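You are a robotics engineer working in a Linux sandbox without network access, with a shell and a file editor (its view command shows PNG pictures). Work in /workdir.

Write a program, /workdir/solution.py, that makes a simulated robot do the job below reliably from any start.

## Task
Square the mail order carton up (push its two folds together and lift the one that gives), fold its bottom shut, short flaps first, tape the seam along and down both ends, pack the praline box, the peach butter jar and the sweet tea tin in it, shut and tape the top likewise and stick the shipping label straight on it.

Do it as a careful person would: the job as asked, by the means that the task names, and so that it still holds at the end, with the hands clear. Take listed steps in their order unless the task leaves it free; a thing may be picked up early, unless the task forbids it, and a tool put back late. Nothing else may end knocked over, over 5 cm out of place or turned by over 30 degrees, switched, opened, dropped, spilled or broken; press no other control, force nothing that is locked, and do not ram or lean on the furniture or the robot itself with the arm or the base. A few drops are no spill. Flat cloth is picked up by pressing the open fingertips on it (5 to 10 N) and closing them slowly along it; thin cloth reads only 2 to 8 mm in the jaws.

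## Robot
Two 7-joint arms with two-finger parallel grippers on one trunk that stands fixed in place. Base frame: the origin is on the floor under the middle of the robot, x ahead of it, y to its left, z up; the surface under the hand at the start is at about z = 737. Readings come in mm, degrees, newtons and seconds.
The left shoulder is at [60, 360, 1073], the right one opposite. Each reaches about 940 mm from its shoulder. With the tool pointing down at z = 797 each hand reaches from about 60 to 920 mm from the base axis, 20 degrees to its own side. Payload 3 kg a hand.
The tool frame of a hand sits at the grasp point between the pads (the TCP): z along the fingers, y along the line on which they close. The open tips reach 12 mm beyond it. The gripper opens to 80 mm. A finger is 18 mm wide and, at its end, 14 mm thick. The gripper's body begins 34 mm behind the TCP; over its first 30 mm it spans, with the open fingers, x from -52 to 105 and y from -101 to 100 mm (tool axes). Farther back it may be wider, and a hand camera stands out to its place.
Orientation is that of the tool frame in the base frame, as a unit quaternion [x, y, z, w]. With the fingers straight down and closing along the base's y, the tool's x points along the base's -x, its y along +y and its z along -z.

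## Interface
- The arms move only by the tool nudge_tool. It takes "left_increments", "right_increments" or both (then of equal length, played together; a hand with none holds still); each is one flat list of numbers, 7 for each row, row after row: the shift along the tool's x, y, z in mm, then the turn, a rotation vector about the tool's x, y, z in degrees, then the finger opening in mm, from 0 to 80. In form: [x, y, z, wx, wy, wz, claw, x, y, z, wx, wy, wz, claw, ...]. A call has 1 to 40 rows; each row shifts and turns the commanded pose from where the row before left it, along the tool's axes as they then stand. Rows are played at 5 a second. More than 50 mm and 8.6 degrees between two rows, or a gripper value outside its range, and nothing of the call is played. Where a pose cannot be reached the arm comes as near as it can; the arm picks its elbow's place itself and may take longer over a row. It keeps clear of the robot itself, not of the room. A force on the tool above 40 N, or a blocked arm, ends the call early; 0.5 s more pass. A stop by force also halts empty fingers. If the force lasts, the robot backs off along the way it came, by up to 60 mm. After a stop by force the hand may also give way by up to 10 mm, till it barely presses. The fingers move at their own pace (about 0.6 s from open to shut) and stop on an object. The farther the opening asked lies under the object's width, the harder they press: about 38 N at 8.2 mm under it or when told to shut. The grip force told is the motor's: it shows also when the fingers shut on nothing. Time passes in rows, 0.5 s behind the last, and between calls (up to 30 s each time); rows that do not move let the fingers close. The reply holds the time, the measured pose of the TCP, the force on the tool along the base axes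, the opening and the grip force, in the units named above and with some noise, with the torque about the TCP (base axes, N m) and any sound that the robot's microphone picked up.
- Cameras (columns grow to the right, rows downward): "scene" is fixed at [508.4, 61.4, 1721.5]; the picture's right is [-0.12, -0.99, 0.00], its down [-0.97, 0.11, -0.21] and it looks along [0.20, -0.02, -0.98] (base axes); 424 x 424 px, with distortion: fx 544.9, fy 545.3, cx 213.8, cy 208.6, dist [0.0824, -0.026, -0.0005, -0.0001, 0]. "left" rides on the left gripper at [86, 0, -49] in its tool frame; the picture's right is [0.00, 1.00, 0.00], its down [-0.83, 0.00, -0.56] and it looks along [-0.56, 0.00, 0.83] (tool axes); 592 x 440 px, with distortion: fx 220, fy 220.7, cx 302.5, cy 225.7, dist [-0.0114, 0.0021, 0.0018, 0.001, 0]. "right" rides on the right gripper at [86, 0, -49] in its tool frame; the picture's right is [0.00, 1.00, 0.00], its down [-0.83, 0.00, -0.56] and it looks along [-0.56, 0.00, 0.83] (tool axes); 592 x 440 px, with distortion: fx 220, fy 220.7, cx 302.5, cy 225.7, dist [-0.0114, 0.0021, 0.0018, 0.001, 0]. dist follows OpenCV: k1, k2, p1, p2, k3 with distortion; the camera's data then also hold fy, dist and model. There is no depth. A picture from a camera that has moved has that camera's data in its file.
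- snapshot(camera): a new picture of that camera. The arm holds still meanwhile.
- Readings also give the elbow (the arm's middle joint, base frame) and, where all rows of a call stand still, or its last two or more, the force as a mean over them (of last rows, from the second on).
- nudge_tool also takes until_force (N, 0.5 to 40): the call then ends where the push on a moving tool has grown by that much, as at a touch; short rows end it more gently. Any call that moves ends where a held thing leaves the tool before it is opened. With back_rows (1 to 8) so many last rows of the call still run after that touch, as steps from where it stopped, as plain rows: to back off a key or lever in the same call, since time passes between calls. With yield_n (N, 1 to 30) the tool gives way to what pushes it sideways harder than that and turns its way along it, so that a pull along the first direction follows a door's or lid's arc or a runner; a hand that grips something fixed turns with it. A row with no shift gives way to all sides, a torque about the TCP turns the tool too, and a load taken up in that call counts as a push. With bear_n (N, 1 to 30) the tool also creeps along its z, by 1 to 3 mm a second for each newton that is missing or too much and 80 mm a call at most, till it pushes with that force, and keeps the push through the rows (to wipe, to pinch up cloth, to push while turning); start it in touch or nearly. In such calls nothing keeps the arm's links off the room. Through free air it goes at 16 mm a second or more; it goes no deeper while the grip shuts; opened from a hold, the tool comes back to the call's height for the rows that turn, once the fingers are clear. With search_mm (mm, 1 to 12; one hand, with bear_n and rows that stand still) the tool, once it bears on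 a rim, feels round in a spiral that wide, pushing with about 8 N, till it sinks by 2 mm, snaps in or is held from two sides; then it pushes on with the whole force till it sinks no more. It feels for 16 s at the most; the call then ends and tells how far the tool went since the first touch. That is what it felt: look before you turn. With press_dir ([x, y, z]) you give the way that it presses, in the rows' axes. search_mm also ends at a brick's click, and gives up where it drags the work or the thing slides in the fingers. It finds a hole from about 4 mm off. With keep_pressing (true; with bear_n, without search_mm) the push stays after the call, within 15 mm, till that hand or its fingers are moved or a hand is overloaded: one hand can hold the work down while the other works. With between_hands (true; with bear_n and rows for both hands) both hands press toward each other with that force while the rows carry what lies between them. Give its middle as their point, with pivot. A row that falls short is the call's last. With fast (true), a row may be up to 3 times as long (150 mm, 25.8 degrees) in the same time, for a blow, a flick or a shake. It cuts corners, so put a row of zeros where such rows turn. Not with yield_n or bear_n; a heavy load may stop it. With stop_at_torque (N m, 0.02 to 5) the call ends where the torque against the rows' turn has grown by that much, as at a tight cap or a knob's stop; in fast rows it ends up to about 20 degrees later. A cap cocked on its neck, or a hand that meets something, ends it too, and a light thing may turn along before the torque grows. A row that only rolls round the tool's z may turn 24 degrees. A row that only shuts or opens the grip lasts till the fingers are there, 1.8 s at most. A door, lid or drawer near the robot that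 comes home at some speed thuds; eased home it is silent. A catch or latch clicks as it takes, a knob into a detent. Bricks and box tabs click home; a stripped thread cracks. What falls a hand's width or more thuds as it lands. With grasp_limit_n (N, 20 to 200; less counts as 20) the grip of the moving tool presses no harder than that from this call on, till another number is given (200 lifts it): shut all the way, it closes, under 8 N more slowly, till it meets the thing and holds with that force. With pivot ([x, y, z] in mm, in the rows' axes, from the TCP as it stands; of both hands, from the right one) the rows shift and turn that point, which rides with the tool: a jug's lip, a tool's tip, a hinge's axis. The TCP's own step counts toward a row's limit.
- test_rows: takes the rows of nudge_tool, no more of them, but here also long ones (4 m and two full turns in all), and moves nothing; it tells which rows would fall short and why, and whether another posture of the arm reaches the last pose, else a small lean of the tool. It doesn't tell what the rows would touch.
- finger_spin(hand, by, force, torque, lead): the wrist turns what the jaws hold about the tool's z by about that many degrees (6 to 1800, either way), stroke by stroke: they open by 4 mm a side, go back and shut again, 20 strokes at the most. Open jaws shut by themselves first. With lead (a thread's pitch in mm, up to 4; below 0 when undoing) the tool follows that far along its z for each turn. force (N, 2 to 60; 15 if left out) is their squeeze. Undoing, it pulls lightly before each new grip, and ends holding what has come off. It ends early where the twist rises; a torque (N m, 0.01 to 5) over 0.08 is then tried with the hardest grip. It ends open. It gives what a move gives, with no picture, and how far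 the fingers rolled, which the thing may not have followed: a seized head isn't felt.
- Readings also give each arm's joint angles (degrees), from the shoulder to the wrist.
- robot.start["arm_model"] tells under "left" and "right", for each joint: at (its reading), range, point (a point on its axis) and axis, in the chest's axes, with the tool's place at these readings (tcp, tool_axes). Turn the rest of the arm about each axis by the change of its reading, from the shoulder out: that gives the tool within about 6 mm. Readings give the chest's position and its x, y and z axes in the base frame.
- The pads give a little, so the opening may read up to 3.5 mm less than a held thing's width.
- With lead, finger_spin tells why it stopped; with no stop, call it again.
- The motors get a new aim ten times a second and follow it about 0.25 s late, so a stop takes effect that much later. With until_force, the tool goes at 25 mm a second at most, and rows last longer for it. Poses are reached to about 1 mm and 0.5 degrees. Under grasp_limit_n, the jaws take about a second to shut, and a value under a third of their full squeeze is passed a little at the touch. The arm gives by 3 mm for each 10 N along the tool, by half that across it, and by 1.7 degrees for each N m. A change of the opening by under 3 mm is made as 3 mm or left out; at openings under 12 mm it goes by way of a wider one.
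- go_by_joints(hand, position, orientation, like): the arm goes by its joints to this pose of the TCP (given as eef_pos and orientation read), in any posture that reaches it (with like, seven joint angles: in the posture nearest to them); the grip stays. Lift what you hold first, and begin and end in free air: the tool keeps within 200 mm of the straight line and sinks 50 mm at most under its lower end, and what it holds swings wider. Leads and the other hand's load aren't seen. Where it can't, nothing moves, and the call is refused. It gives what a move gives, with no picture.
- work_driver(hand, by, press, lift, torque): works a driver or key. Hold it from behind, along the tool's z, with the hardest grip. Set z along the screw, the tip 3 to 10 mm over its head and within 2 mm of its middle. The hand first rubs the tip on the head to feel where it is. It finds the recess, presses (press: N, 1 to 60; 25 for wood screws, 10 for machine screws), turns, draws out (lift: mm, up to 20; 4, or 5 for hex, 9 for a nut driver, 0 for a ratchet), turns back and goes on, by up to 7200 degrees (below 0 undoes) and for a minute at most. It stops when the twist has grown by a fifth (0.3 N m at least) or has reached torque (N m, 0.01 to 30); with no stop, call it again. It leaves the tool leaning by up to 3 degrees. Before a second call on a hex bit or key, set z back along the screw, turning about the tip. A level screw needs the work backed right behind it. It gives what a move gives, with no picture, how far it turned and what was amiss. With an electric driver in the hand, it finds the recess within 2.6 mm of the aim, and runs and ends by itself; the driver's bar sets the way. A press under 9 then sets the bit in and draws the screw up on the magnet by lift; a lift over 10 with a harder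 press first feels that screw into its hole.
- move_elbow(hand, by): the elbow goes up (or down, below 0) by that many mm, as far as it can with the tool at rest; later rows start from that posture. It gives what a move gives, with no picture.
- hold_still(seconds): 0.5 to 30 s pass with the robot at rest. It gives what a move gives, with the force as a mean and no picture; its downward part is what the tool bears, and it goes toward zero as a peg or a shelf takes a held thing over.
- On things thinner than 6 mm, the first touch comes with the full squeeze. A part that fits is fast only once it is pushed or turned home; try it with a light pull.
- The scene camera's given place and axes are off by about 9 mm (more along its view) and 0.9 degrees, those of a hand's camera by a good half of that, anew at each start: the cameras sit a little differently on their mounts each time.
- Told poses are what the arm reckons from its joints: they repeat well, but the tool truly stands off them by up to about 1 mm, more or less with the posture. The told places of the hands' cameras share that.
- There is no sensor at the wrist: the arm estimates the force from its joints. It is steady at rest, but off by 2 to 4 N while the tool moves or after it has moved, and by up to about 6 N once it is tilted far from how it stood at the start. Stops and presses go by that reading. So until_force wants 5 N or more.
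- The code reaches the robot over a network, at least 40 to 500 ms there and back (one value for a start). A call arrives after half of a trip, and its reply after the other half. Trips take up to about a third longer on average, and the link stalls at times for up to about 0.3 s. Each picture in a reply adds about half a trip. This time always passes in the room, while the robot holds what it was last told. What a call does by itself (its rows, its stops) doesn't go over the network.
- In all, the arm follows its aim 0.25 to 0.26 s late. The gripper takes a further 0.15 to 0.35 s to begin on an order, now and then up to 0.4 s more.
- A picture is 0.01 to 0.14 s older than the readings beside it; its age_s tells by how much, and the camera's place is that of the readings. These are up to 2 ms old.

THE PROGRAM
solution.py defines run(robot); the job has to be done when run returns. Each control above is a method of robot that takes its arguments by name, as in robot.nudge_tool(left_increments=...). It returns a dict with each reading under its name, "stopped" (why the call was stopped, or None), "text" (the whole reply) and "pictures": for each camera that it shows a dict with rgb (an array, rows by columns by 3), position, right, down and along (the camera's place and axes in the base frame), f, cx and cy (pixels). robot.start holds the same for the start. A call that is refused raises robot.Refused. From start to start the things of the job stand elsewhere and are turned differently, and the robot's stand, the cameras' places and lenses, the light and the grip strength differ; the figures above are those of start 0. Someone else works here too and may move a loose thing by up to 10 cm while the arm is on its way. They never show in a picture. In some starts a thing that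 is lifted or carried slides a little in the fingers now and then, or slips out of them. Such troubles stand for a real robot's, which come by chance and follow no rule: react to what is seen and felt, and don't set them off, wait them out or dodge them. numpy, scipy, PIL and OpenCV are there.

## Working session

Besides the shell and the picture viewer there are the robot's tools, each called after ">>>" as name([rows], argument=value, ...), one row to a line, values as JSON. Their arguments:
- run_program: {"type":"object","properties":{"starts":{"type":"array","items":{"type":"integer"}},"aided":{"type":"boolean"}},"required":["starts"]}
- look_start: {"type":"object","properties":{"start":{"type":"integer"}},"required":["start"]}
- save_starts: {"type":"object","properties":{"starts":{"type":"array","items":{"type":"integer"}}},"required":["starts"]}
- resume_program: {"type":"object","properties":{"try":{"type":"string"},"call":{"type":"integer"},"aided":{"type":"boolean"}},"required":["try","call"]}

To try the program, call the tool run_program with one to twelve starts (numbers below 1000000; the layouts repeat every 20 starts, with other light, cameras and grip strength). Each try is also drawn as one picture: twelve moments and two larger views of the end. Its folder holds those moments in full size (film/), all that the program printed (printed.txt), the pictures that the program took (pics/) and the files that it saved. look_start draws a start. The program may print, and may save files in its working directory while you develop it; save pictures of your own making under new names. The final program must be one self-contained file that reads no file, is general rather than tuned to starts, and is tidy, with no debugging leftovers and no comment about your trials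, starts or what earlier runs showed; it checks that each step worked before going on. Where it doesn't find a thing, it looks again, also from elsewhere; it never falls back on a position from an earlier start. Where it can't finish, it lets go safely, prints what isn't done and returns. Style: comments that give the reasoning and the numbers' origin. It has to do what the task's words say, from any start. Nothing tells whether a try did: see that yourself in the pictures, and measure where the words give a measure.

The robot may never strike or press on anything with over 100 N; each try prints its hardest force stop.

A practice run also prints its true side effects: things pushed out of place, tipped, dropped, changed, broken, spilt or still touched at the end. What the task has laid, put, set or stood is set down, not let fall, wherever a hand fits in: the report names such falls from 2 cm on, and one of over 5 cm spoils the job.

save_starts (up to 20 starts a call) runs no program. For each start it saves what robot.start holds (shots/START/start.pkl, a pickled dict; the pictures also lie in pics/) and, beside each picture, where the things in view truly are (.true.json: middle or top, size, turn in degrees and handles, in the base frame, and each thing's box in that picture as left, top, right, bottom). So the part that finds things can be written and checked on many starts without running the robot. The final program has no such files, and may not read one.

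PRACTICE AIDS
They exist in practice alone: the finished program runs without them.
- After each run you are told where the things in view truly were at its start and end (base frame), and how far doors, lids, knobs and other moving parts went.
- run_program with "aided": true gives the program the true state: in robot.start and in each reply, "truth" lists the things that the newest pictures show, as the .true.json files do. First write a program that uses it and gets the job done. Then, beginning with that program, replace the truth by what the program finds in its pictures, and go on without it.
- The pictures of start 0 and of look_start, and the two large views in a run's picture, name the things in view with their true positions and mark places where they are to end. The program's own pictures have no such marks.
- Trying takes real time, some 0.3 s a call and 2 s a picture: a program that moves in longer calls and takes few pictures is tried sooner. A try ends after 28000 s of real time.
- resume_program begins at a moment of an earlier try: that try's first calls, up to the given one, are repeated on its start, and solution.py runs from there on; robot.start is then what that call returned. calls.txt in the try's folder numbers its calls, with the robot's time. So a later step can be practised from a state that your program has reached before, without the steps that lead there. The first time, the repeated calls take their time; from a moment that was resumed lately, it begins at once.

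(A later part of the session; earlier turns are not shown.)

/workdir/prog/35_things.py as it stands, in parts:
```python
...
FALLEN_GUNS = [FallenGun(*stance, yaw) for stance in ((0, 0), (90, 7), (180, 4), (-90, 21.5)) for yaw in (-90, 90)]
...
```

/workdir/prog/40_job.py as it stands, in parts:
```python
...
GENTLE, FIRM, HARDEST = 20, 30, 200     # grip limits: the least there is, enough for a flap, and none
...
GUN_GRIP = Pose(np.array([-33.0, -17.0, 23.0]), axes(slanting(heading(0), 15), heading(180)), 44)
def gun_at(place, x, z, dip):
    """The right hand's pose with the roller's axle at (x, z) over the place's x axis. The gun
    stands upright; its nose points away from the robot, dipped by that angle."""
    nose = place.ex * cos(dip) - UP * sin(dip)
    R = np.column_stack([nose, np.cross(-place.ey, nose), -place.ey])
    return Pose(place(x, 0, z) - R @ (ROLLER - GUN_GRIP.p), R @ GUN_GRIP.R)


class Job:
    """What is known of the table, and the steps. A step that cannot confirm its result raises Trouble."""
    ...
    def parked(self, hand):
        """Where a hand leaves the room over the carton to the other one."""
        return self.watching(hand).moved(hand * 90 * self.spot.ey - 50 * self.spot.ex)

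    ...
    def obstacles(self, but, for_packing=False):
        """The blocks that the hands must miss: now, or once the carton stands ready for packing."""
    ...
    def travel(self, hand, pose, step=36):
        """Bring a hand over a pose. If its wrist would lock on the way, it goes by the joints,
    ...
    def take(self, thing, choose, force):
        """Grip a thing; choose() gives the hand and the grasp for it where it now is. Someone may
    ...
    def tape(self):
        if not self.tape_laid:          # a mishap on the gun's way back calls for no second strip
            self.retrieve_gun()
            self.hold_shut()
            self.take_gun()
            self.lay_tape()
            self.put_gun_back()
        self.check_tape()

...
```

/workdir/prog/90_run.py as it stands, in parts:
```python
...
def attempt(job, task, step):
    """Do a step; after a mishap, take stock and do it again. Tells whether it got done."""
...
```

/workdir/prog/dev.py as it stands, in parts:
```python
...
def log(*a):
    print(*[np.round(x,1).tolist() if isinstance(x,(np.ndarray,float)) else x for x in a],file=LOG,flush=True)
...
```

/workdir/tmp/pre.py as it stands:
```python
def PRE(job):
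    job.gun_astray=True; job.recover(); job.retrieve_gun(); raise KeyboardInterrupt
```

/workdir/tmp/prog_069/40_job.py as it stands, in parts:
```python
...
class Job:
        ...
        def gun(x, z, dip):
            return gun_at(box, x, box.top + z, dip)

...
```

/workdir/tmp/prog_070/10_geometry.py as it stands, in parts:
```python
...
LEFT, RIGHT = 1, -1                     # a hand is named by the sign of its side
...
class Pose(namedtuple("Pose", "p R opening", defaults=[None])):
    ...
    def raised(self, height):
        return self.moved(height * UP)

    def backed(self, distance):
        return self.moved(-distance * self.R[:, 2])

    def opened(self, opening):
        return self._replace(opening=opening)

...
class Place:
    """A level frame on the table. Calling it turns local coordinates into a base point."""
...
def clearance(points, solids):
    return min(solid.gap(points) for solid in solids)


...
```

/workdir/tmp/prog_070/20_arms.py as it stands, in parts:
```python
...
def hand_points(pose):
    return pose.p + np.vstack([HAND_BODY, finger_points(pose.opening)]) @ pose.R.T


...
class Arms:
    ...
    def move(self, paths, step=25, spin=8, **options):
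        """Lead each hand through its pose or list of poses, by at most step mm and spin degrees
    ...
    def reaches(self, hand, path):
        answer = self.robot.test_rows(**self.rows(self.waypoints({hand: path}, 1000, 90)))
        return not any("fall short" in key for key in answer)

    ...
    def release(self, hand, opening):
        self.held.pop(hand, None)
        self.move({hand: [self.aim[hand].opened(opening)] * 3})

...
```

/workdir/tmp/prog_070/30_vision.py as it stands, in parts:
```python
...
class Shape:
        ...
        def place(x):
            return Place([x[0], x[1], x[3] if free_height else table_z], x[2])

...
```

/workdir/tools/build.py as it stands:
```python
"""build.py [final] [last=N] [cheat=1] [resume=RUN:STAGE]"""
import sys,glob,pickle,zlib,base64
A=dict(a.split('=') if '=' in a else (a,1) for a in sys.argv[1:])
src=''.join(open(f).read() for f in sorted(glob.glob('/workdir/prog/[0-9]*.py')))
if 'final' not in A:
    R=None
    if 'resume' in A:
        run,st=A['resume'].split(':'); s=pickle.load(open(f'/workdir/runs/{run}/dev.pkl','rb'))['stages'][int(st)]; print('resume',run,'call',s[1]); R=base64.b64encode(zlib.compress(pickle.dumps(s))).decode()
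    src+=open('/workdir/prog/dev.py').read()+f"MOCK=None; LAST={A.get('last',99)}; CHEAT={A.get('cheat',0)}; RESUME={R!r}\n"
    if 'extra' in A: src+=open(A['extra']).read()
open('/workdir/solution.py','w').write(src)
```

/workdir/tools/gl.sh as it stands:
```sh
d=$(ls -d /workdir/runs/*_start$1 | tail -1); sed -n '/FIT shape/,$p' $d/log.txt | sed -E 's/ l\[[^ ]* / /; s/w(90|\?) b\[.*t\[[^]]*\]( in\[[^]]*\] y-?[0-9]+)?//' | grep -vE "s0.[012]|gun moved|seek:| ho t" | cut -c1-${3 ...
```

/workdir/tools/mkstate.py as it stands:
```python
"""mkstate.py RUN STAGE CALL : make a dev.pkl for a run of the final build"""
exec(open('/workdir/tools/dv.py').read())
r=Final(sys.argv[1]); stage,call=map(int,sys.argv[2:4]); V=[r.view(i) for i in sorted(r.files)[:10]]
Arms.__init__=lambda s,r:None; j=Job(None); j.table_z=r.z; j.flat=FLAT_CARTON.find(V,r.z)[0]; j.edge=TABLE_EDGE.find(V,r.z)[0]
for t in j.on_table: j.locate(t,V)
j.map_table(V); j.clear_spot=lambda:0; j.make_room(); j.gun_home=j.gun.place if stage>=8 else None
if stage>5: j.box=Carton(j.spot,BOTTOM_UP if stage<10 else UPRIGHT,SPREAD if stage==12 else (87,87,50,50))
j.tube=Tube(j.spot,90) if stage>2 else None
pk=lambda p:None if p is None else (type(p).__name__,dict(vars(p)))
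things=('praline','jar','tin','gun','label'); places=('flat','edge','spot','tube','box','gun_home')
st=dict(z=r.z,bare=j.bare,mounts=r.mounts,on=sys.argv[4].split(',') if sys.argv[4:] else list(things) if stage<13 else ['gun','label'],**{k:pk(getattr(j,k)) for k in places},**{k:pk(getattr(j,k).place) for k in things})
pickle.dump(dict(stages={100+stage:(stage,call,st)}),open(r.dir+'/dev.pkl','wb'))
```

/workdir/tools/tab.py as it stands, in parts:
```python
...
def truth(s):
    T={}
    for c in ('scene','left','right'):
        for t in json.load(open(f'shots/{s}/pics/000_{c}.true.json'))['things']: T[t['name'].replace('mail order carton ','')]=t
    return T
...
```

View /workdir/tmp/a.png

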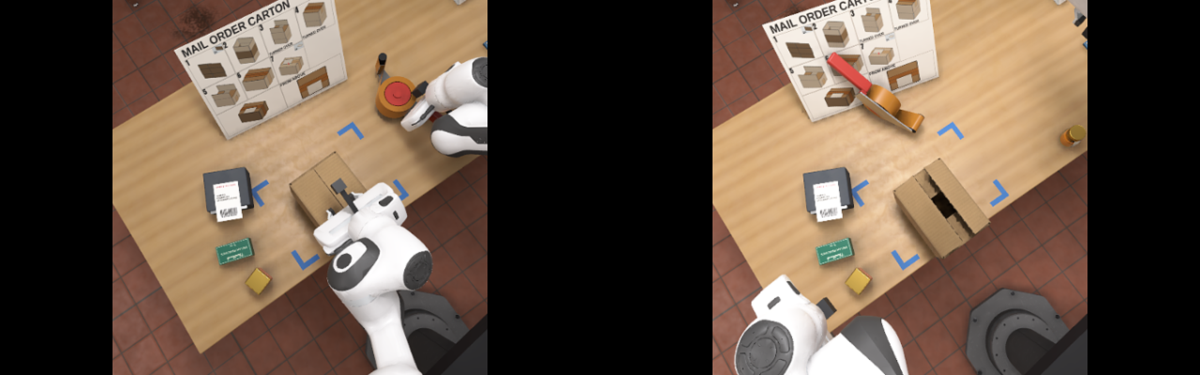

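```bash
cd /workdir && head -4 runs/076_start211/log.txt | cut -c1-260; head -4 runs/075_start211/log.txt | cut -c1-260; sed -n '234,238p' runs/076_start211/calls.txt;  ls runs/075_start211/film | head -3
```

```text
== STAGE 8 tape call 236
#237 back_off:1194 nu t505 l[0,0,0]F[1,1,17]w51 r[-1,0,0]F[2,1,0]w36 w? b[90 90 90 90] t[? ? ? 3] in[672,-14,910] y-4 G[1028,-91,824] -161 90 {'heard': 'thud'}
#238 back_off:1194 nu t507 l[-1,-2,6]F[2,2,6]w65 r[0,0,0]F[2,-1,0]w36 w? b[89 89 81 81] t[? ? ? 2] in[672,-14,910] y-4 G[1028,-91,824] -161 90 
#239 back_off:1197 nu t509 l[1,1,-8]F[0,2,2]w65 r[0,0,0]F[2,0,0]w36 w? b[88 88 61 62] t[? ? ? 1] in[652,-10,910] y-5 G[1028,-91,824] -161 90 
== STAGE 8 tape call 236
#237 back_off:1174 nu t502 l[0,0,0]F[1,1,7]w52 r[0,0,0]F[1,-2,0]w14 w90 b[89 ? 86 86] t[0 ? 0 2] in[671,-13,910] y-4 G[796,-136,793] 22 90 
#238 back_off:1174 nu t504 l[0,-1,3]F[0,2,6]w66 r[0,0,0]F[2,-1,0]w14 w90 b[89 ? 81 81] t[0 ? 2 2] in[671,-15,910] y-4 G[796,-136,793] 22 90 
#239 back_off:1177 nu t506 l[0,1,-4]F[2,0,1]w66 r[0,0,0]F[2,-1,-1]w14 w90 b[87 ? 55 53] t[0 ? 1 1] in[656,-13,910] y-4 G[796,-136,793] 22 90 
234 492.1 s nudge_tool
235 494.0 s nudge_tool
236 502.8 s nudge_tool
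237 504.6 s nudge_tool
238 507.1 s nudge_tool
00_0s.png
01_45s.png
02_69s.png
```

```bash
cd /workdir && export OMP_NUM_THREADS=1 && python tools/mkstate.py 071_start211 8 250 && python tools/mkstate.py 071_start212 15 444 && python tools/build.py resume=071_start211:108 extra=tmp/pre.py
```

```text
resume 071_start211 call 250
```

>>> resume_program(try="071_start211", call=250, aided=true)

```text
start 211: the program ran to its end; ended at 622 s after 54 calls; force stops 0; side effects: none; picture: runs/077_start211/film.png
truly, at the start (base frame, mm): mail order carton middle [681.0, 27.0, 745.0], turned -93.0 degrees; praline box middle [756.0, 266.0, 764.0], turned 66.0 degrees; mail order carton inside top [636.0, 30.0, 817.0], turned -93.0 degrees; peach butter jar middle [665.0, -250.0, 777.0], turned -52.0 degrees; sweet tea tin middle [643.0, 231.0, 777.0], turned 11.0 degrees; shipping label middle [870.0, 201.0, 819.0], turned -121.0 degrees; mail order carton back bottom flap middle [586.0, -107.0, 754.0], turned to 0.0 degrees (shut 90.0, open 0.0); mail order carton back wall middle [673.0, -112.0, 754.0], turned to 178.0 degrees (shut 90.0, open 0.0); mail order carton front bottom flap middle [595.0, 32.0, 745.0], turned to 0.0 degrees (shut 90.0, open 0.0); mail order carton back top flap middle [759.0, -117.0, 754.0], turned to 0.0 degrees (shut 90.0, open 0.0); mail order carton left bottom flap middle [600.0, 62.0, 752.0], turned to 0.0 degrees (shut 90.0, open 0.0); mail order carton left wall middle [683.0, 57.0, 752.0], turned to 2.0 degrees (shut 90.0, open 0.0); mail order carton front top flap middle [767.0, 22.0, 745.0], turned to 0.0 degrees (shut 90.0, open 0.0); mail order carton left top flap middle [765.0, 52.0, 752.0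], turned to 0.0 degrees (shut 90.0, open 0.0); red tape gun middle [760.0, -377.0, 773.0], turned 7.0 degrees; label feeder middle [897.0, 185.0, 781.0], turned -121.0 degrees
truly, at the end (base frame, mm): mail order carton middle [550.0, -75.0, 865.0], turned -30.0 degrees; praline box middle [758.0, 276.0, 764.0], turned 66.0 degrees; mail order carton inside top [586.0, -13.0, 910.0], turned -30.0 degrees; peach butter jar middle [566.0, -457.0, 777.0], turned -52.0 degrees; sweet tea tin middle [652.0, 273.0, 777.0], turned 11.0 degrees; shipping label middle [870.0, 201.0, 819.0], turned -121.0 degrees; mail order carton back bottom flap middle [609.0, 25.0, 938.0], turned to 51.2 degrees (shut 90.0, open 0.0); mail order carton back wall middle [623.0, 49.0, 865.0], turned to 90.1 degrees (shut 90.0, open 0.0); mail order carton left bottom flap middle [529.0, 20.0, 914.0], turned to 86.8 degrees (shut 90.0, open 0.0); mail order carton left wall middle [499.0, 38.0, 865.0], turned to 89.9 degrees (shut 90.0, open 0.0); mail order carton back top flap middle [622.0, 48.0, 779.0], turned to 1.2 degrees (shut 90.0, open 0.0); label feeder middle [897.0, 185.0, 781.0], turned -121.0 degrees; mail order carton right bottom flap middle [644.0, -46.0, 914.0], turned to 86.8 degrees (shut 90.0, open 0.0); mail order carton front bottom flap middle [564.0, -51.0, 938.0], turned to 51.2 degrees (shut 90.0, open 0.0); mail order carton left top flap middle [499.0, 38.0, 783.0], turned to 0.5 degrees (shut 90.0, open 0.0); mail order carton right wall middle [675.0, -64.0, 865.0], turned to 89.9 degrees (shut 90.0, open 0.0)
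truly, parts that move: mail order carton back bottom flap turns from 90 (shut) to 0 (open) degrees: 0 at the start, 0 to 90.3 on the way, 51.2 at the end; mail order carton back wall turns from 90 (shut) to 0 (open) degrees: 178 at the start, 90.1 to 178 on the way, 90.1 at the end; mail order carton front bottom flap turns from 90 (shut) to 0 (open) degrees: 0 at the start, 0 to 90.3 on the way, 51.2 at the end; mail order carton back top flap turns from 90 (shut) to 0 (open) degrees: 0 at the start, 0 to 2.8 on the way, 1.2 at the end; mail order carton left bottom flap turns from 90 (shut) to 0 (open) degrees: 0 at the start, 0 to 90 on the way, 86.8 at the end; mail order carton left wall turns from 90 (shut) to 0 (open) degrees: 2 at the start, 2 to 89.9 on the way, 89.9 at the end; mail order carton front top flap turns from 90 (shut) to 0 (open) degrees: 0 at the start, 0 to 0.6 on the way, 0.6 at the end; mail order carton left top flap turns from 90 (shut) to 0 (open) degrees: 0 at the start, 0 to 0.5 on the way, 0.5 at the end
```

```bash
cd /workdir && bash tools/gl.sh 211
```

```text
(no output)
```

>>> resume_program(try="075_start211", call=280, aided=true)

```text
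start 211: the program ran to its end; ended at 647 s after 50 calls; force stops 0; side effects: none; picture: runs/078_start211/film.png
truly, at the start (base frame, mm): mail order carton middle [681.0, 27.0, 745.0], turned -93.0 degrees; praline box middle [756.0, 266.0, 764.0], turned 66.0 degrees; mail order carton inside top [636.0, 30.0, 817.0], turned -93.0 degrees; peach butter jar middle [665.0, -250.0, 777.0], turned -52.0 degrees; sweet tea tin middle [643.0, 231.0, 777.0], turned 11.0 degrees; shipping label middle [870.0, 201.0, 819.0], turned -121.0 degrees; mail order carton back bottom flap middle [586.0, -107.0, 754.0], turned to 0.0 degrees (shut 90.0, open 0.0); mail order carton back wall middle [673.0, -112.0, 754.0], turned to 178.0 degrees (shut 90.0, open 0.0); mail order carton front bottom flap middle [595.0, 32.0, 745.0], turned to 0.0 degrees (shut 90.0, open 0.0); mail order carton back top flap middle [759.0, -117.0, 754.0], turned to 0.0 degrees (shut 90.0, open 0.0); mail order carton left bottom flap middle [600.0, 62.0, 752.0], turned to 0.0 degrees (shut 90.0, open 0.0); mail order carton left wall middle [683.0, 57.0, 752.0], turned to 2.0 degrees (shut 90.0, open 0.0); mail order carton front top flap middle [767.0, 22.0, 745.0], turned to 0.0 degrees (shut 90.0, open 0.0); mail order carton left top flap middle [765.0, 52.0, 752.0], turned to 0.0 degrees (shut 90.0, open 0.0); red tape gun middle [760.0, -377.0, 773.0], turned 7.0 degrees; label feeder middle [897.0, 185.0, 781.0], turned -121.0 degrees
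truly, at the end (base frame, mm): mail order carton middle [624.0, -79.0, 865.0], turned -7.0 degrees; praline box middle [758.0, 276.0, 764.0], turned 66.0 degrees; mail order carton inside top [632.0, -8.0, 910.0], turned -7.0 degrees; peach butter jar middle [566.0, -457.0, 777.0], turned -52.0 degrees; sweet tea tin middle [652.0, 273.0, 777.0], turned 11.0 degrees; shipping label middle [870.0, 201.0, 819.0], turned -121.0 degrees; mail order carton back bottom flap middle [638.0, 35.0, 938.0], turned to 51.4 degrees (shut 90.0, open 0.0); mail order carton back wall middle [641.0, 63.0, 865.0], turned to 90.1 degrees (shut 90.0, open 0.0); mail order carton left bottom flap middle [566.0, 0.0, 914.0], turned to 86.8 degrees (shut 90.0, open 0.0); mail order carton back top flap middle [641.0, 62.0, 779.0], turned to 1.3 degrees (shut 90.0, open 0.0); mail order carton right bottom flap middle [698.0, -16.0, 914.0], turned to 86.8 degrees (shut 90.0, open 0.0); label feeder middle [897.0, 185.0, 781.0], turned -121.0 degrees; mail order carton left wall middle [531.0, 4.0, 865.0], turned to 89.9 degrees (shut 90.0, open 0.0); mail order carton front bottom flap middle [627.0, -52.0, 938.0], turned to 51.5 degrees (shut 90.0, open 0.0); mail order carton right wall middle [733.0, -20.0, 865.0], turned to 89.9 degrees (shut 90.0, open 0.0); mail order carton left top flap middle [531.0, 4.0, 783.0], turned to 0.4 degrees (shut 90.0, open 0.0)
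truly, parts that move: mail order carton back bottom flap turns from 90 (shut) to 0 (open) degrees: 0 at the start, 0 to 90.3 on the way, 51.4 at the end; mail order carton back wall turns from 90 (shut) to 0 (open) degrees: 178 at the start, 90.1 to 178 on the way, 90.1 at the end; mail order carton front bottom flap turns from 90 (shut) to 0 (open) degrees: 0 at the start, 0 to 90.3 on the way, 51.5 at the end; mail order carton back top flap turns from 90 (shut) to 0 (open) degrees: 0 at the start, 0 to 2.8 on the way, 1.3 at the end; mail order carton left bottom flap turns from 90 (shut) to 0 (open) degrees: 0 at the start, 0 to 90 on the way, 86.8 at the end; mail order carton left wall turns from 90 (shut) to 0 (open) degrees: 2 at the start, 2 to 89.9 on the way, 89.9 at the end; mail order carton front top flap turns from 90 (shut) to 0 (open) degrees: 0 at the start, 0 to 0.3 on the way, 0.3 at the end; mail order carton left top flap turns from 90 (shut) to 0 (open) degrees: 0 at the start, 0 to 0.4 on the way, 0.4 at the end
```

```bash
cd /workdir && bash tools/gl.sh 211
```

```text
(no output)
```

```bash
cd /workdir && export OMP_NUM_THREADS=1 && cat > tmp/h.py <<'E'
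def practise(self):
    spy=self.arms.robot; rng=np.random.default_rng(int(self.spot.origin[0]*1000)+spy.n)
    G=lambda:{k:spy.truth['red tape gun'][k] for k in('centre','yaw','tilt')}
    self.travel(LEFT,self.parked(LEFT))
    for k in range(6):
        self.take(self.gun,lambda:(RIGHT,GUN_GRIP),HARDEST); self.gun_home,self.gun_astray=self.gun_home or self.gun.place,True
        self.move({RIGHT:self.arms.aim[RIGHT].raised(200)},20)
        for _ in range(60):
            dip=rng.choice([22,22,rng.uniform(125,150),rng.uniform(125,150),rng.uniform(30,60)]); yaw=rng.uniform(-50,25) if dip<100 else rng.uniform(-95,-45)
            pose=gun_at(Place([0,0,0],yaw),0,0,dip); R=pose.R@GUN_GRIP.R.T; low=((FALLEN_GUNS[0].shape.whole.points-GUN_GRIP.p)@R[2]).min()
            pose=pose._replace(p=self.spot(rng.uniform(40,110),rng.uniform(-400,-260)-60*(dip>100),max(112,4-low)),opening=0)
            way=[pose.raised(150),pose]
            if clearance(hand_points(pose.opened(80)),self.obstacles(self.gun))>15 and self.arms.reaches(RIGHT,way): break
        self.move({RIGHT:way},20,6); self.taken_from.clear(); self.arms.release(RIGHT,80); self.move({RIGHT:[pose.opened(80).backed(50),pose.opened(80).backed(50).raised(150)]},15)
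        self.travel(RIGHT,self.parked(RIGHT))
        log('== DROPPED dip %.0f yaw %.0f'%(dip,yaw),G())
        ok=attempt(self,'retrieve',Job.retrieve_gun); log('== RETRIEVED',ok,G(),'home',self.gun_home.origin,self.gun_home.yaw)
        if not ok: break
    raise KeyboardInterrupt
STEPS=STEPS[:8]+(('practise',practise),)
_b=Job.bring_gun_home
def bring_gun_home(self,gun):
    log('== BRING',gun.roll,gun.place.origin,gun.place.yaw)
    try: _b(self,gun)
    except Exception as e: log('== FAIL',repr(e)); raise
Job.bring_gun_home=bring_gun_home
E
python tools/build.py extra=tmp/h.py
```

```text
(no output)
```

>>> run_program(starts=[201,203,206,211,212,217], aided=true)

```text
start 201: the program ran to its end; ended at 624 s after 346 calls; force stops 0; side effects: none; picture: runs/079_start201/film.png
truly, at the start (base frame, mm): mail order carton middle [709.0, -55.0, 748.0], turned -94.0 degrees; praline box middle [729.0, 164.0, 767.0], turned -61.0 degrees; mail order carton inside top [665.0, -52.0, 820.0], turned -94.0 degrees; peach butter jar middle [605.0, -369.0, 780.0], turned -84.0 degrees; sweet tea tin middle [617.0, 191.0, 780.0], turned -99.0 degrees; shipping label middle [832.0, 143.0, 822.0], turned -94.0 degrees; mail order carton back bottom flap middle [615.0, -189.0, 757.0], turned to 0.0 degrees (shut 90.0, open 0.0); mail order carton back wall middle [701.0, -194.0, 757.0], turned to 178.0 degrees (shut 90.0, open 0.0); label feeder middle [863.0, 141.0, 784.0], turned -94.0 degrees; red tape gun middle [739.0, -443.0, 776.0], turned 6.0 degrees; mail order carton back top flap middle [787.0, -200.0, 757.0], turned to 0.0 degrees (shut 90.0, open 0.0); mail order carton left bottom flap middle [629.0, -20.0, 755.0], turned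 to 0.0 degrees (shut 90.0, open 0.0); mail order carton left wall middle [711.0, -25.0, 755.0], turned to 2.0 degrees (shut 90.0, open 0.0); mail order carton front bottom flap middle [623.0, -49.0, 748.0], turned to 0.0 degrees (shut 90.0, open 0.0); mail order carton left top flap middle [794.0, -30.0, 755.0], turned to 0.0 degrees (shut 90.0, open 0.0); mail order carton front top flap middle [796.0, -60.0, 748.0], turned to 0.0 degrees (shut 90.0, open 0.0)
truly, at the end (base frame, mm): mail order carton middle [661.0, -116.0, 868.0], turned -3.0 degrees; praline box middle [730.0, 289.0, 767.0], turned -61.0 degrees; mail order carton inside top [665.0, -45.0, 913.0], turned -3.0 degrees; peach butter jar middle [619.0, -553.0, 780.0], turned -76.0 degrees; sweet tea tin middle [622.0, 220.0, 780.0], turned -99.0 degrees; shipping label middle [832.0, 143.0, 822.0], turned -94.0 degrees; red tape gun middle [700.0, -381.0, 776.0], turned 100.0 degrees; mail order carton back bottom flap middle [668.0, 0.0, 942.0], turned to 48.8 degrees (shut 90.0, open 0.0); mail order carton back wall middle [669.0, 27.0, 868.0], turned to 90.2 degrees (shut 90.0, open 0.0); mail order carton left bottom flap middle [599.0, -41.0, 917.0], turned to 86.6 degrees (shut 90.0, open 0.0); mail order carton front bottom flap middle [663.0, -90.0, 943.0], turned to 48.3 degrees (shut 90.0, open 0.0); mail order carton left wall middle [563.0, -39.0, 868.0], turned to 89.8 degrees (shut 90.0, open 0.0); mail order carton right bottom flap middle [731.0, -48.0, 917.0], turned to 86.7 degrees (shut 90.0, open 0.0); mail order carton back top flap middle [669.0, 26.0, 782.0], turned to 1.1 degrees (shut 90.0, open 0.0); label feeder middle [863.0, 141.0, 784.0], turned -94.0 degrees;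 mail order carton right wall middle [767.0, -50.0, 868.0], turned to 89.8 degrees (shut 90.0, open 0.0)
truly, parts that move: mail order carton back bottom flap turns from 90 (shut) to 0 (open) degrees: 0 at the start, -1.6 to 90 on the way, 48.8 at the end; mail order carton back wall turns from 90 (shut) to 0 (open) degrees: 178 at the start, 45 to 178 on the way, 90.2 at the end; mail order carton back top flap turns from 90 (shut) to 0 (open) degrees: 0 at the start, 0 to 7.9 on the way, 1.1 at the end; mail order carton left bottom flap turns from 90 (shut) to 0 (open) degrees: 0 at the start, 0 to 100.3 on the way, 86.6 at the end; mail order carton left wall turns from 90 (shut) to 0 (open) degrees: 2 at the start, 2 to 135 on the way, 89.8 at the end; mail order carton front bottom flap turns from 90 (shut) to 0 (open) degrees: 0 at the start, -1 to 88.9 on the way, 48.3 at the end; mail order carton left top flap turns from 90 (shut) to 0 (open) degrees: 0 at the start, 0 to 0.3 on the way, 0.3 at the end; mail order carton front top flap turns from 90 (shut) to 0 (open) degrees: 0 at the start, -0.4 to 1.5 on the way, 0.2 at the end
Trying to practise: stopped in row 36 (right hand): the arm was blocked (forearm on something outside); the commanded pose is now the measured one.
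Trying to retrieve: unsupported operand type(s) for /: 'NoneType' and 'int'.
Trying to retrieve: unsupported operand type(s) for /: 'NoneType' and 'int'.
Trying to retrieve: unsupported operand type(s) for /: 'NoneType' and 'int'.
Trying to retrieve: unsupported operand type(s) for /: 'NoneType' and 'int'.

start 203: the program ran to its end; ended at 609 s after 338 calls; force stops 0; side effects: mo gun on the floor; picture: runs/079_start203/film.png
truly, at the start (base frame, mm): mail order carton middle [730.0, 55.0, 748.0], turned -87.0 degrees; praline box middle [730.0, 305.0, 766.0], turned 59.0 degrees; mail order carton inside top [686.0, 52.0, 820.0], turned -87.0 degrees; peach butter jar middle [663.0, -269.0, 779.0], turned -77.0 degrees; sweet tea tin middle [623.0, 329.0, 780.0], turned -46.0 degrees; shipping label middle [829.0, 266.0, 821.0], turned -87.0 degrees; mail order carton back bottom flap middle [652.0, -90.0, 757.0], turned to 0.0 degrees (shut 90.0, open 0.0); mail order carton back wall middle [738.0, -85.0, 757.0], turned to 178.0 degrees (shut 90.0, open 0.0); red tape gun middle [805.0, -328.0, 775.0], turned 13.0 degrees; mail order carton back top flap middle [824.0, -80.0, 757.0], turned to 0.0 degrees (shut 90.0, open 0.0); mail order carton front bottom flap middle [644.0, 50.0, 748.0], turned to 0.0 degrees (shut 90.0, open 0.0); mail order carton left bottom flap middle [646.0, 80.0, 754.0], turned to 0.0 degrees (shut 90.0, open 0.0); mail order carton left wall middle [729.0, 85.0, 754.0], turned to 2.0 degrees (shut 90.0, open 0.0)
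truly, at the end (base frame, mm): mail order carton middle [667.0, -67.0, 868.0], turned -9.0 degrees; praline box middle [733.0, 339.0, 766.0], turned 88.0 degrees; mail order carton inside top [677.0, 4.0, 912.0], turned -9.0 degrees; peach butter jar middle [631.0, -499.0, 772.0], turned -16.0 degrees; sweet tea tin middle [623.0, 329.0, 780.0], turned -46.0 degrees; shipping label middle [829.0, 266.0, 821.0], turned -87.0 degrees; mail order carton back bottom flap middle [685.0, 49.0, 942.0], turned to 49.5 degrees (shut 90.0, open 0.0); mail order carton back wall middle [689.0, 75.0, 868.0], turned to 90.4 degrees (shut 90.0, open 0.0); mail order carton left bottom flap middle [612.0, 14.0, 916.0], turned to 86.9 degrees (shut 90.0, open 0.0); label feeder middle [860.0, 267.0, 784.0], turned -87.0 degrees; mail order carton left wall middle [577.0, 20.0, 868.0], turned to 89.6 degrees (shut 90.0, open 0.0); mail order carton right bottom flap middle [743.0, -5.0, 916.0], turned to 86.9 degrees (shut 90.0, open 0.0); mail order carton back top flap middle [689.0, 75.0, 781.0], turned to 1.0 degrees (shut 90.0, open 0.0); mail order carton front bottom flap middle [671.0, -40.0, 942.0], turned to 48.8 degrees (shut 90.0, open 0.0); faucet bonnet middle [729.0, -746.0, 771.0], turned -87.0 degrees; seat cup middle [806.0, -712.0, 773.0], turned -87.0 degrees
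truly, parts that move: mail order carton back bottom flap turns from 90 (shut) to 0 (open) degrees: 0 at the start, -1.5 to 90.3 on the way, 49.5 at the end; mail order carton back wall turns from 90 (shut) to 0 (open) degrees: 178 at the start, 45.2 to 178 on the way, 90.4 at the end; mail order carton back top flap turns from 90 (shut) to 0 (open) degrees: 0 at the start, -0.1 to 9.4 on the way, 1 at the end; mail order carton front bottom flap turns from 90 (shut) to 0 (open) degrees: 0 at the start, -1 to 89.3 on the way, 48.8 at the end; mail order carton left bottom flap turns from 90 (shut) to 0 (open) degrees: 0 at the start, 0 to 102.7 on the way, 86.9 at the end; mail order carton left wall turns from 90 (shut) to 0 (open) degrees: 2 at the start, 2 to 134.8 on the way, 89.6 at the end; mail order carton left top flap turns from 90 (shut) to 0 (open) degrees: 0 at the start, 0 to 0.4 on the way, 0.4 at the end; mail order carton front top flap turns from 90 (shut) to 0 (open) degrees: 0 at the start, -0.4 to 1.4 on the way, 0.9 at the end
Trying to practise: it has slipped out of the right hand.
Trying to retrieve: the tape gun cannot be found.
Trying to retrieve: the peach butter jar cannot be found.
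Trying to retrieve: the peach butter jar cannot be found.
Trying to retrieve: the peach butter jar cannot be found.

start 206: the program ran to its end; ended at 720 s after 325 calls; force stops 0; side effects: mo gun on the floor; picture: runs/079_start206/film.png
truly, at the start (base frame, mm): mail order carton middle [690.0, -88.0, 745.0], turned -108.0 degrees; praline box middle [727.0, 209.0, 763.0], turned -144.0 degrees; mail order carton inside top [647.0, -74.0, 816.0], turned -108.0 degrees; peach butter jar middle [555.0, -423.0, 776.0], turned -94.0 degrees; sweet tea tin middle [622.0, 118.0, 776.0], turned -64.0 degrees; shipping label middle [834.0, 131.0, 818.0], turned -92.0 degrees; mail order carton back bottom flap middle [564.0, -194.0, 754.0], turned to 0.0 degrees (shut 90.0, open 0.0); mail order carton right bottom flap middle [558.0, -224.0, 747.0], turned to -0.0 degrees (shut 90.0, open 0.0); mail order carton back wall middle [646.0, -221.0, 754.0], turned to 178.0 degrees (shut 90.0, open 0.0); mail order carton back top flap middle [728.0, -248.0, 754.0], turned to 0.0 degrees (shut 90.0, open 0.0); mail order carton front bottom flap middle [608.0, -61.0, 745.0], turned to 0.0 degrees (shut 90.0, open 0.0); mail order carton left bottom flap middle [621.0, -34.0, 751.0], turned to 0.0 degrees (shut 90.0, open 0.0); mail order carton left wall middle [699.0, -59.0, 751.0], turned to 2.0 degrees (shut 90.0, open 0.0); mail order carton front top flap middle [772.0, -115.0, 745.0], turned to 0.0 degrees (shut 90.0, open 0.0); mail order carton left top flap middle [777.0, -85.0, 751.0], turned to 0.0 degrees (shut 90.0, open 0.0); label feeder middle [865.0, 130.0, 780.0], turned -92.0 degrees
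truly, at the end (base frame, mm): mail order carton middle [610.0, -126.0, 864.0], turned -6.0 degrees; praline box middle [722.0, 228.0, 763.0], turned -114.0 degrees; mail order carton inside top [618.0, -55.0, 909.0], turned -6.0 degrees; peach butter jar middle [557.0, -481.0, 776.0], turned -108.0 degrees; sweet tea tin middle [616.0, 223.0, 776.0], turned -64.0 degrees; shipping label middle [834.0, 131.0, 818.0], turned -92.0 degrees; mail order carton back bottom flap middle [624.0, -11.0, 938.0], turned to 49.7 degrees (shut 90.0, open 0.0); mail order carton back wall middle [627.0, 16.0, 864.0], turned to 90.4 degrees (shut 90.0, open 0.0); mail order carton left bottom flap middle [553.0, -48.0, 913.0], turned to 86.9 degrees (shut 90.0, open 0.0); mail order carton right bottom flap middle [685.0, -62.0, 913.0], turned to 87.0 degrees (shut 90.0, open 0.0); mail order carton left wall middle [518.0, -43.0, 864.0], turned to 89.6 degrees (shut 90.0, open 0.0); mail order carton back top flap middle [627.0, 16.0, 778.0], turned to 1.2 degrees (shut 90.0, open 0.0); mail order carton front bottom flap middle [613.0, -100.0, 939.0], turned to 48.9 degrees (shut 90.0, open 0.0); mail order carton right wall middle [720.0, -66.0, 864.0], turned to 89.6 degrees (shut 90.0, open 0.0); label feeder middle [865.0, 130.0, 780.0], turned -92.0 degrees; mail order carton left top flap middle [518.0, -43.0, 782.0], turned to 0.3 degrees (shut 90.0, open 0.0)
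truly, parts that move: mail order carton back bottom flap turns from 90 (shut) to 0 (open) degrees: 0 at the start, -1.9 to 90.2 on the way, 49.7 at the end; mail order carton right bottom flap turns from 90 (shut) to 0 (open) degrees: -0 at the start, -0 to 99.1 on the way, 87 at the end; mail order carton back wall turns from 90 (shut) to 0 (open) degrees: 178 at the start, 45.1 to 178 on the way, 90.4 at the end; mail order carton back top flap turns from 90 (shut) to 0 (open) degrees: 0 at the start, -0.2 to 8 on the way, 1.2 at the end; mail order carton front bottom flap turns from 90 (shut) to 0 (open) degrees: 0 at the start, -1.5 to 89 on the way, 48.9 at the end; mail order carton left bottom flap turns from 90 (shut) to 0 (open) degrees: 0 at the start, 0 to 100.3 on the way, 86.9 at the end; mail order carton left wall turns from 90 (shut) to 0 (open) degrees: 2 at the start, 2 to 134.9 on the way, 89.6 at the end; mail order carton front top flap turns from 90 (shut) to 0 (open) degrees: 0 at the start, -0.2 to 1.6 on the way, 0.6 at the end
Trying to retrieve: the tape gun cannot be found.
Trying to retrieve: the tape gun cannot be found.
Trying to retrieve: the tape gun cannot be found.
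Trying to retrieve: the tape gun cannot be found.

start 211: the program ran to its end; ended at 690 s after 349 calls; force stops 0; side effects: mo gun on the floor; picture: runs/079_start211/film.png
truly, at the start (base frame, mm): mail order carton middle [681.0, 27.0, 745.0], turned -93.0 degrees; praline box middle [756.0, 266.0, 764.0], turned 66.0 degrees; mail order carton inside top [636.0, 30.0, 817.0], turned -93.0 degrees; peach butter jar middle [665.0, -250.0, 777.0], turned -52.0 degrees; sweet tea tin middle [643.0, 231.0, 777.0], turned 11.0 degrees; shipping label middle [870.0, 201.0, 819.0], turned -121.0 degrees; mail order carton back bottom flap middle [586.0, -107.0, 754.0], turned to 0.0 degrees (shut 90.0, open 0.0); mail order carton back wall middle [673.0, -112.0, 754.0], turned to 178.0 degrees (shut 90.0, open 0.0); mail order carton front bottom flap middle [595.0, 32.0, 745.0], turned to 0.0 degrees (shut 90.0, open 0.0); mail order carton back top flap middle [759.0, -117.0, 754.0], turned to 0.0 degrees (shut 90.0, open 0.0); mail order carton left bottom flap middle [600.0, 62.0, 752.0], turned to 0.0 degrees (shut 90.0, open 0.0); mail order carton left wall middle [683.0, 57.0, 752.0], turned to 2.0 degrees (shut 90.0, open 0.0); mail order carton front top flap middle [767.0, 22.0, 745.0], turned to 0.0 degrees (shut 90.0, open 0.0); mail order carton left top flap middle [765.0, 52.0, 752.0], turned to 0.0 degrees (shut 90.0, open 0.0); red tape gun middle [760.0, -377.0, 773.0], turned 7.0 degrees; label feeder middle [897.0, 185.0, 781.0], turned -121.0 degrees
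truly, at the end (base frame, mm): mail order carton middle [648.0, -81.0, 865.0], turned -8.0 degrees; praline box middle [760.0, 292.0, 764.0], turned 66.0 degrees; mail order carton inside top [658.0, -10.0, 910.0], turned -8.0 degrees; peach butter jar middle [566.0, -458.0, 777.0], turned -52.0 degrees; sweet tea tin middle [652.0, 272.0, 777.0], turned 12.0 degrees; shipping label middle [870.0, 201.0, 819.0], turned -121.0 degrees; mail order carton back bottom flap middle [665.0, 34.0, 939.0], turned to 49.4 degrees (shut 90.0, open 0.0); mail order carton back wall middle [668.0, 61.0, 865.0], turned to 90.5 degrees (shut 90.0, open 0.0); label feeder middle [897.0, 185.0, 781.0], turned -121.0 degrees; mail order carton left bottom flap middle [593.0, -2.0, 914.0], turned to 86.9 degrees (shut 90.0, open 0.0); mail order carton back top flap middle [668.0, 60.0, 779.0], turned to 1.3 degrees (shut 90.0, open 0.0); mail order carton front bottom flap middle [652.0, -55.0, 940.0], turned to 48.3 degrees (shut 90.0, open 0.0); mail order carton right bottom flap middle [724.0, -19.0, 914.0], turned to 87.0 degrees (shut 90.0, open 0.0); mail order carton left wall middle [557.0, 3.0, 865.0], turned to 89.5 degrees (shut 90.0, open 0.0)
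truly, parts that move: mail order carton back bottom flap turns from 90 (shut) to 0 (open) degrees: 0 at the start, -2 to 90 on the way, 49.4 at the end; mail order carton back wall turns from 90 (shut) to 0 (open) degrees: 178 at the start, 45.1 to 178 on the way, 90.5 at the end; mail order carton front bottom flap turns from 90 (shut) to 0 (open) degrees: 0 at the start, -1.5 to 88.1 on the way, 48.3 at the end; mail order carton back top flap turns from 90 (shut) to 0 (open) degrees: 0 at the start, -0.5 to 6.9 on the way, 1.3 at the end; mail order carton left bottom flap turns from 90 (shut) to 0 (open) degrees: 0 at the start, 0 to 99.7 on the way, 86.9 at the end; mail order carton left wall turns from 90 (shut) to 0 (open) degrees: 2 at the start, 2 to 134.9 on the way, 89.5 at the end; mail order carton front top flap turns from 90 (shut) to 0 (open) degrees: 0 at the start, -0.5 to 1.8 on the way, 0.3 at the end; mail order carton left top flap turns from 90 (shut) to 0 (open) degrees: 0 at the start, 0 to 0.2 on the way, 0.2 at the end
Trying to retrieve: the tape gun cannot be found.
Trying to retrieve: the tape gun cannot be found.
Trying to retrieve: the tape gun cannot be found.
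Trying to retrieve: the tape gun cannot be found.

start 212: the program ran to its end; ended at 545 s after 280 calls; force stops 0; side effects: none; picture: runs/079_start212/film.png
truly, at the start (base frame, mm): mail order carton middle [716.0, -35.0, 733.0], turned -86.0 degrees; praline box middle [690.0, 268.0, 751.0], turned 178.0 degrees; mail order carton inside top [671.0, -38.0, 805.0], turned -86.0 degrees; peach butter jar middle [651.0, -360.0, 764.0], turned -76.0 degrees; sweet tea tin middle [652.0, 172.0, 765.0], turned -172.0 degrees; shipping label middle [812.0, 177.0, 806.0], turned -86.0 degrees; mail order carton back bottom flap middle [638.0, -180.0, 742.0], turned to 0.0 degrees (shut 90.0, open 0.0); mail order carton back wall middle [725.0, -174.0, 742.0], turned to 178.0 degrees (shut 90.0, open 0.0); mail order carton front bottom flap middle [629.0, -40.0, 733.0], turned to 0.0 degrees (shut 90.0, open 0.0); mail order carton left bottom flap middle [631.0, -10.0, 739.0], turned to 0.0 degrees (shut 90.0, open 0.0); mail order carton back top flap middle [811.0, -169.0, 742.0], turned to 0.0 degrees (shut 90.0, open 0.0); mail order carton left wall middle [714.0, -5.0, 739.0], turned to 2.0 degrees (shut 90.0, open 0.0); mail order carton front top flap middle [802.0, -29.0, 733.0], turned to 0.0 degrees (shut 90.0, open 0.0); mail order carton left top flap middle [796.0, 1.0, 739.0], turned to 0.0 degrees (shut 90.0, open 0.0); red tape gun middle [794.0, -417.0, 760.0], turned 14.0 degrees; label feeder middle [843.0, 179.0, 769.0], turned -86.0 degrees
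truly, at the end (base frame, mm): mail order carton middle [682.0, -104.0, 853.0], turned 5.0 degrees; praline box middle [703.0, 295.0, 751.0], turned 179.0 degrees; mail order carton inside top [676.0, -32.0, 897.0], turned 5.0 degrees; peach butter jar middle [654.0, -539.0, 764.0], turned -82.0 degrees; sweet tea tin middle [595.0, 227.0, 765.0], turned -173.0 degrees; shipping label middle [812.0, 177.0, 806.0], turned -86.0 degrees; red tape gun middle [751.0, -450.0, 759.0], turned 68.0 degrees; mail order carton back bottom flap middle [672.0, 13.0, 927.0], turned to 47.9 degrees (shut 90.0, open 0.0); mail order carton back wall middle [670.0, 40.0, 853.0], turned to 90.2 degrees (shut 90.0, open 0.0); mail order carton left bottom flap middle [610.0, -37.0, 902.0], turned to 86.7 degrees (shut 90.0, open 0.0); mail order carton front bottom flap middle [679.0, -77.0, 927.0], turned to 48.8 degrees (shut 90.0, open 0.0); mail order carton right bottom flap middle [742.0, -26.0, 902.0], turned to 86.6 degrees (shut 90.0, open 0.0); mail order carton left wall middle [574.0, -40.0, 853.0], turned to 89.8 degrees (shut 90.0, open 0.0); mail order carton back top flap middle [670.0, 39.0, 767.0], turned to 1.2 degrees (shut 90.0, open 0.0); label feeder middle [843.0, 179.0, 769.0], turned -86.0 degrees; mail order carton front top flap middle [681.0, -103.0, 767.0], turned to 1.5 degrees (shut 90.0, open 0.0)
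truly, parts that move: mail order carton back bottom flap turns from 90 (shut) to 0 (open) degrees: 0 at the start, -4.3 to 90.3 on the way, 47.9 at the end; mail order carton back wall turns from 90 (shut) to 0 (open) degrees: 178 at the start, 45 to 178 on the way, 90.2 at the end; mail order carton front bottom flap turns from 90 (shut) to 0 (open) degrees: 0 at the start, -1.4 to 89.9 on the way, 48.8 at the end; mail order carton left bottom flap turns from 90 (shut) to 0 (open) degrees: 0 at the start, 0 to 100 on the way, 86.7 at the end; mail order carton back top flap turns from 90 (shut) to 0 (open) degrees: 0 at the start, -0.3 to 3.1 on the way, 1.2 at the end; mail order carton left wall turns from 90 (shut) to 0 (open) degrees: 2 at the start, 2 to 135 on the way, 89.8 at the end; mail order carton front top flap turns from 90 (shut) to 0 (open) degrees: 0 at the start, -0.4 to 2 on the way, 1.5 at the end; mail order carton left top flap turns from 90 (shut) to 0 (open) degrees: 0 at the start, 0 to 0.1 on the way, 0.1 at the end
Trying to retrieve: unsupported operand type(s) for /: 'NoneType' and 'int'.
Trying to retrieve: unsupported operand type(s) for /: 'NoneType' and 'int'.
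Trying to retrieve: unsupported operand type(s) for /: 'NoneType' and 'int'.
Trying to retrieve: unsupported operand type(s) for /: 'NoneType' and 'int'.

start 217: the program ran to its end; ended at 644 s after 306 calls; force stops 0; side effects: mo gun on the floor; picture: runs/079_start217/film.png
truly, at the start (base frame, mm): mail order carton middle [698.0, -83.0, 741.0], turned -91.0 degrees; praline box middle [693.0, 197.0, 759.0], turned -124.0 degrees; mail order carton inside top [654.0, -82.0, 813.0], turned -91.0 degrees; peach butter jar middle [627.0, -370.0, 772.0], turned -78.0 degrees; sweet tea tin middle [593.0, 98.0, 773.0], turned -79.0 degrees; shipping label middle [837.0, 99.0, 814.0], turned -94.0 degrees; mail order carton back bottom flap middle [611.0, -222.0, 750.0], turned to 0.0 degrees (shut 90.0, open 0.0); mail order carton left bottom flap middle [616.0, -52.0, 747.0], turned to 0.0 degrees (shut 90.0, open 0.0); mail order carton front bottom flap middle [612.0, -82.0, 741.0], turned to 0.0 degrees (shut 90.0, open 0.0); mail order carton left wall middle [699.0, -53.0, 747.0], turned to 2.0 degrees (shut 90.0, open 0.0); mail order carton back wall middle [697.0, -223.0, 750.0], turned to 178.0 degrees (shut 90.0, open 0.0); mail order carton left top flap middle [781.0, -54.0, 747.0], turned to 0.0 degrees (shut 90.0, open 0.0); label feeder middle [868.0, 97.0, 777.0], turned -94.0 degrees; mail order carton back top flap middle [783.0, -224.0, 750.0], turned to 0.0 degrees (shut 90.0, open 0.0)
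truly, at the end (base frame, mm): mail order carton middle [625.0, -94.0, 861.0], turned -8.0 degrees; praline box middle [693.0, 197.0, 759.0], turned -124.0 degrees; mail order carton inside top [634.0, -23.0, 905.0], turned -8.0 degrees; peach butter jar middle [549.0, -566.0, 772.0], turned -78.0 degrees; sweet tea tin middle [599.0, 212.0, 773.0], turned -80.0 degrees; shipping label middle [837.0, 99.0, 814.0], turned -94.0 degrees; mail order carton back bottom flap middle [641.0, 22.0, 935.0], turned to 49.5 degrees (shut 90.0, open 0.0); mail order carton back wall middle [644.0, 48.0, 861.0], turned to 90.4 degrees (shut 90.0, open 0.0); mail order carton left bottom flap middle [569.0, -14.0, 909.0], turned to 86.9 degrees (shut 90.0, open 0.0); mail order carton left wall middle [534.0, -9.0, 861.0], turned to 89.6 degrees (shut 90.0, open 0.0); mail order carton right bottom flap middle [700.0, -31.0, 909.0], turned to 86.9 degrees (shut 90.0, open 0.0); mail order carton front bottom flap middle [628.0, -67.0, 935.0], turned to 49.4 degrees (shut 90.0, open 0.0); mail order carton back top flap middle [644.0, 48.0, 774.0], turned to 1.5 degrees (shut 90.0, open 0.0); mail order carton right wall middle [736.0, -36.0, 861.0], turned to 89.6 degrees (shut 90.0, open 0.0); mail order carton left top flap middle [534.0, -9.0, 778.0], turned to 0.3 degrees (shut 90.0, open 0.0); label feeder middle [868.0, 97.0, 777.0], turned -94.0 degrees
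truly, parts that move: mail order carton back bottom flap turns from 90 (shut) to 0 (open) degrees: 0 at the start, -2.3 to 90.3 on the way, 49.5 at the end; mail order carton left bottom flap turns from 90 (shut) to 0 (open) degrees: 0 at the start, 0 to 102.7 on the way, 86.9 at the end; mail order carton front bottom flap turns from 90 (shut) to 0 (open) degrees: 0 at the start, -0.9 to 90.3 on the way, 49.4 at the end; mail order carton left wall turns from 90 (shut) to 0 (open) degrees: 2 at the start, 2 to 135 on the way, 89.6 at the end; mail order carton back wall turns from 90 (shut) to 0 (open) degrees: 178 at the start, 45 to 178 on the way, 90.4 at the end; mail order carton left top flap turns from 90 (shut) to 0 (open) degrees: 0 at the start, 0 to 0.3 on the way, 0.3 at the end; mail order carton back top flap turns from 90 (shut) to 0 (open) degrees: 0 at the start, -0.2 to 5.4 on the way, 1.5 at the end; mail order carton front top flap turns from 90 (shut) to 0 (open) degrees: 0 at the start, 0 to 1.6 on the way, 0.6 at the end
Trying to retrieve: the tape gun cannot be found.
Trying to retrieve: the tape gun cannot be found.
Trying to retrieve: the tape gun cannot be found.
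Trying to retrieve: the tape gun cannot be found.
```

```bash
cd /workdir && for d in runs/079_*; do echo $d; grep -E "^== [^S]" $d/log.txt | cut -c1-150; done
```

```text
runs/079_start201
== TROUBLE Trouble('stopped in row 36 (right hand): the arm was blocked (forearm on something outside); the commanded pose is now t ['practise:2371', 
== DROPPED dip 22 yaw 6 {'centre': [700.0, -381.0, 776.0], 'yaw': 100.0, 'tilt': 0}
== BRING 0 [699.3, -381.8, 747.0] 100.0
== FAIL TypeError("unsupported operand type(s) for /: 'NoneType' and 'int'")
== BRING 0 [699.3, -381.7, 747.0] 100.0
== FAIL TypeError("unsupported operand type(s) for /: 'NoneType' and 'int'")
== BRING 0 [699.3, -381.6, 747.0] 100.0
== FAIL TypeError("unsupported operand type(s) for /: 'NoneType' and 'int'")
== BRING 0 [699.4, -381.6, 747.0] 100.0
== FAIL TypeError("unsupported operand type(s) for /: 'NoneType' and 'int'")
== RETRIEVED False {'centre': [700.0, -381.0, 776.0], 'yaw': 100.0, 'tilt': 0} home [742.2, -443.4, 747.0] 6.2
== FAILED KeyboardInterrupt() ['attempt:2202', 'g:2336', 'practise:2376']
runs/079_start203
== TROUBLE Trouble('it has slipped out of the right hand') ['practise:2364', 'move:330', 'call:297']
== DROPPED dip 22 yaw 12 {'centre': [742.0, -314.0, 985.0], 'yaw': 26.0, 'tilt': 96}
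== TROUBLE Trouble('the peach butter jar cannot be found') ['recover:1213', 'check_room:1352', 'seek:1144']
== TROUBLE Trouble('the peach butter jar cannot be found') ['recover:1213', 'check_room:1352', 'seek:1144']
== TROUBLE Trouble('the peach butter jar cannot be found') ['recover:1213', 'check_room:1352', 'seek:1144']
== RETRIEVED False {'centre': [742.0, -314.0, 985.0], 'yaw': 26.0, 'tilt': 96} home [805.4, -327.8, 746.1] 13.5
== FAILED KeyboardInterrupt() ['attempt:2202', 'g:2336', 'practise:2376']
runs/079_start206
== DROPPED dip 22 yaw 16 {'centre': [713.0, -497.0, 983.0], 'yaw': 31.0, 'tilt': 96}
== RETRIEVED False {'centre': [713.0, -497.0, 983.0], 'yaw': 31.0, 'tilt': 96} home [772.9, -471.7, 743.9] -3.1
== FAILED KeyboardInterrupt() ['attempt:2202', 'g:2336', 'practise:2376']
runs/079_start211
== DROPPED dip 22 yaw 11 {'centre': [741.0, -381.0, 985.0], 'yaw': 25.0, 'tilt': 96}
== RETRIEVED False {'centre': [741.0, -381.0, 985.0], 'yaw': 25.0, 'tilt': 96} home [764.3, -376.3, 744.7] 7.5
== FAILED KeyboardInterrupt() ['attempt:2202', 'g:2336', 'practise:2376']
runs/079_start212
== DROPPED dip 44 yaw 5 {'centre': [810.0, -476.0, 775.0], 'yaw': 56.0, 'tilt': 171}
== BRING 180 [785.0, -456.0, 732.7] 59.4
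== FAIL TypeError("unsupported operand type(s) for /: 'NoneType' and 'int'")
== BRING 180 [772.9, -453.5, 732.7] 59.4
== FAIL TypeError("unsupported operand type(s) for /: 'NoneType' and 'int'")
== BRING 180 [763.4, -453.2, 732.7] 62.8
== FAIL TypeError("unsupported operand type(s) for /: 'NoneType' and 'int'")
== BRING 180 [752.3, -452.1, 732.7] 66.9
== FAIL TypeError("unsupported operand type(s) for /: 'NoneType' and 'int'")
== RETRIEVED False {'centre': [751.0, -450.0, 759.0], 'yaw': 68.0, 'tilt': 175} home [800.5, -415.7, 732.7] 13.7
== FAILED KeyboardInterrupt() ['attempt:2202', 'g:2336', 'practise:2376']
runs/079_start217
== DROPPED dip 22 yaw -33 {'centre': [635.0, -400.0, 979.0], 'yaw': -19.0, 'tilt': 96}
== RETRIEVED False {'centre': [635.0, -400.0, 979.0], 'yaw': -19.0, 'tilt': 96} home [717.9, -501.1, 738.7] -5.2
== FAILED KeyboardInterrupt() ['attempt:2202', 'g:2336', 'practise:2376']
```

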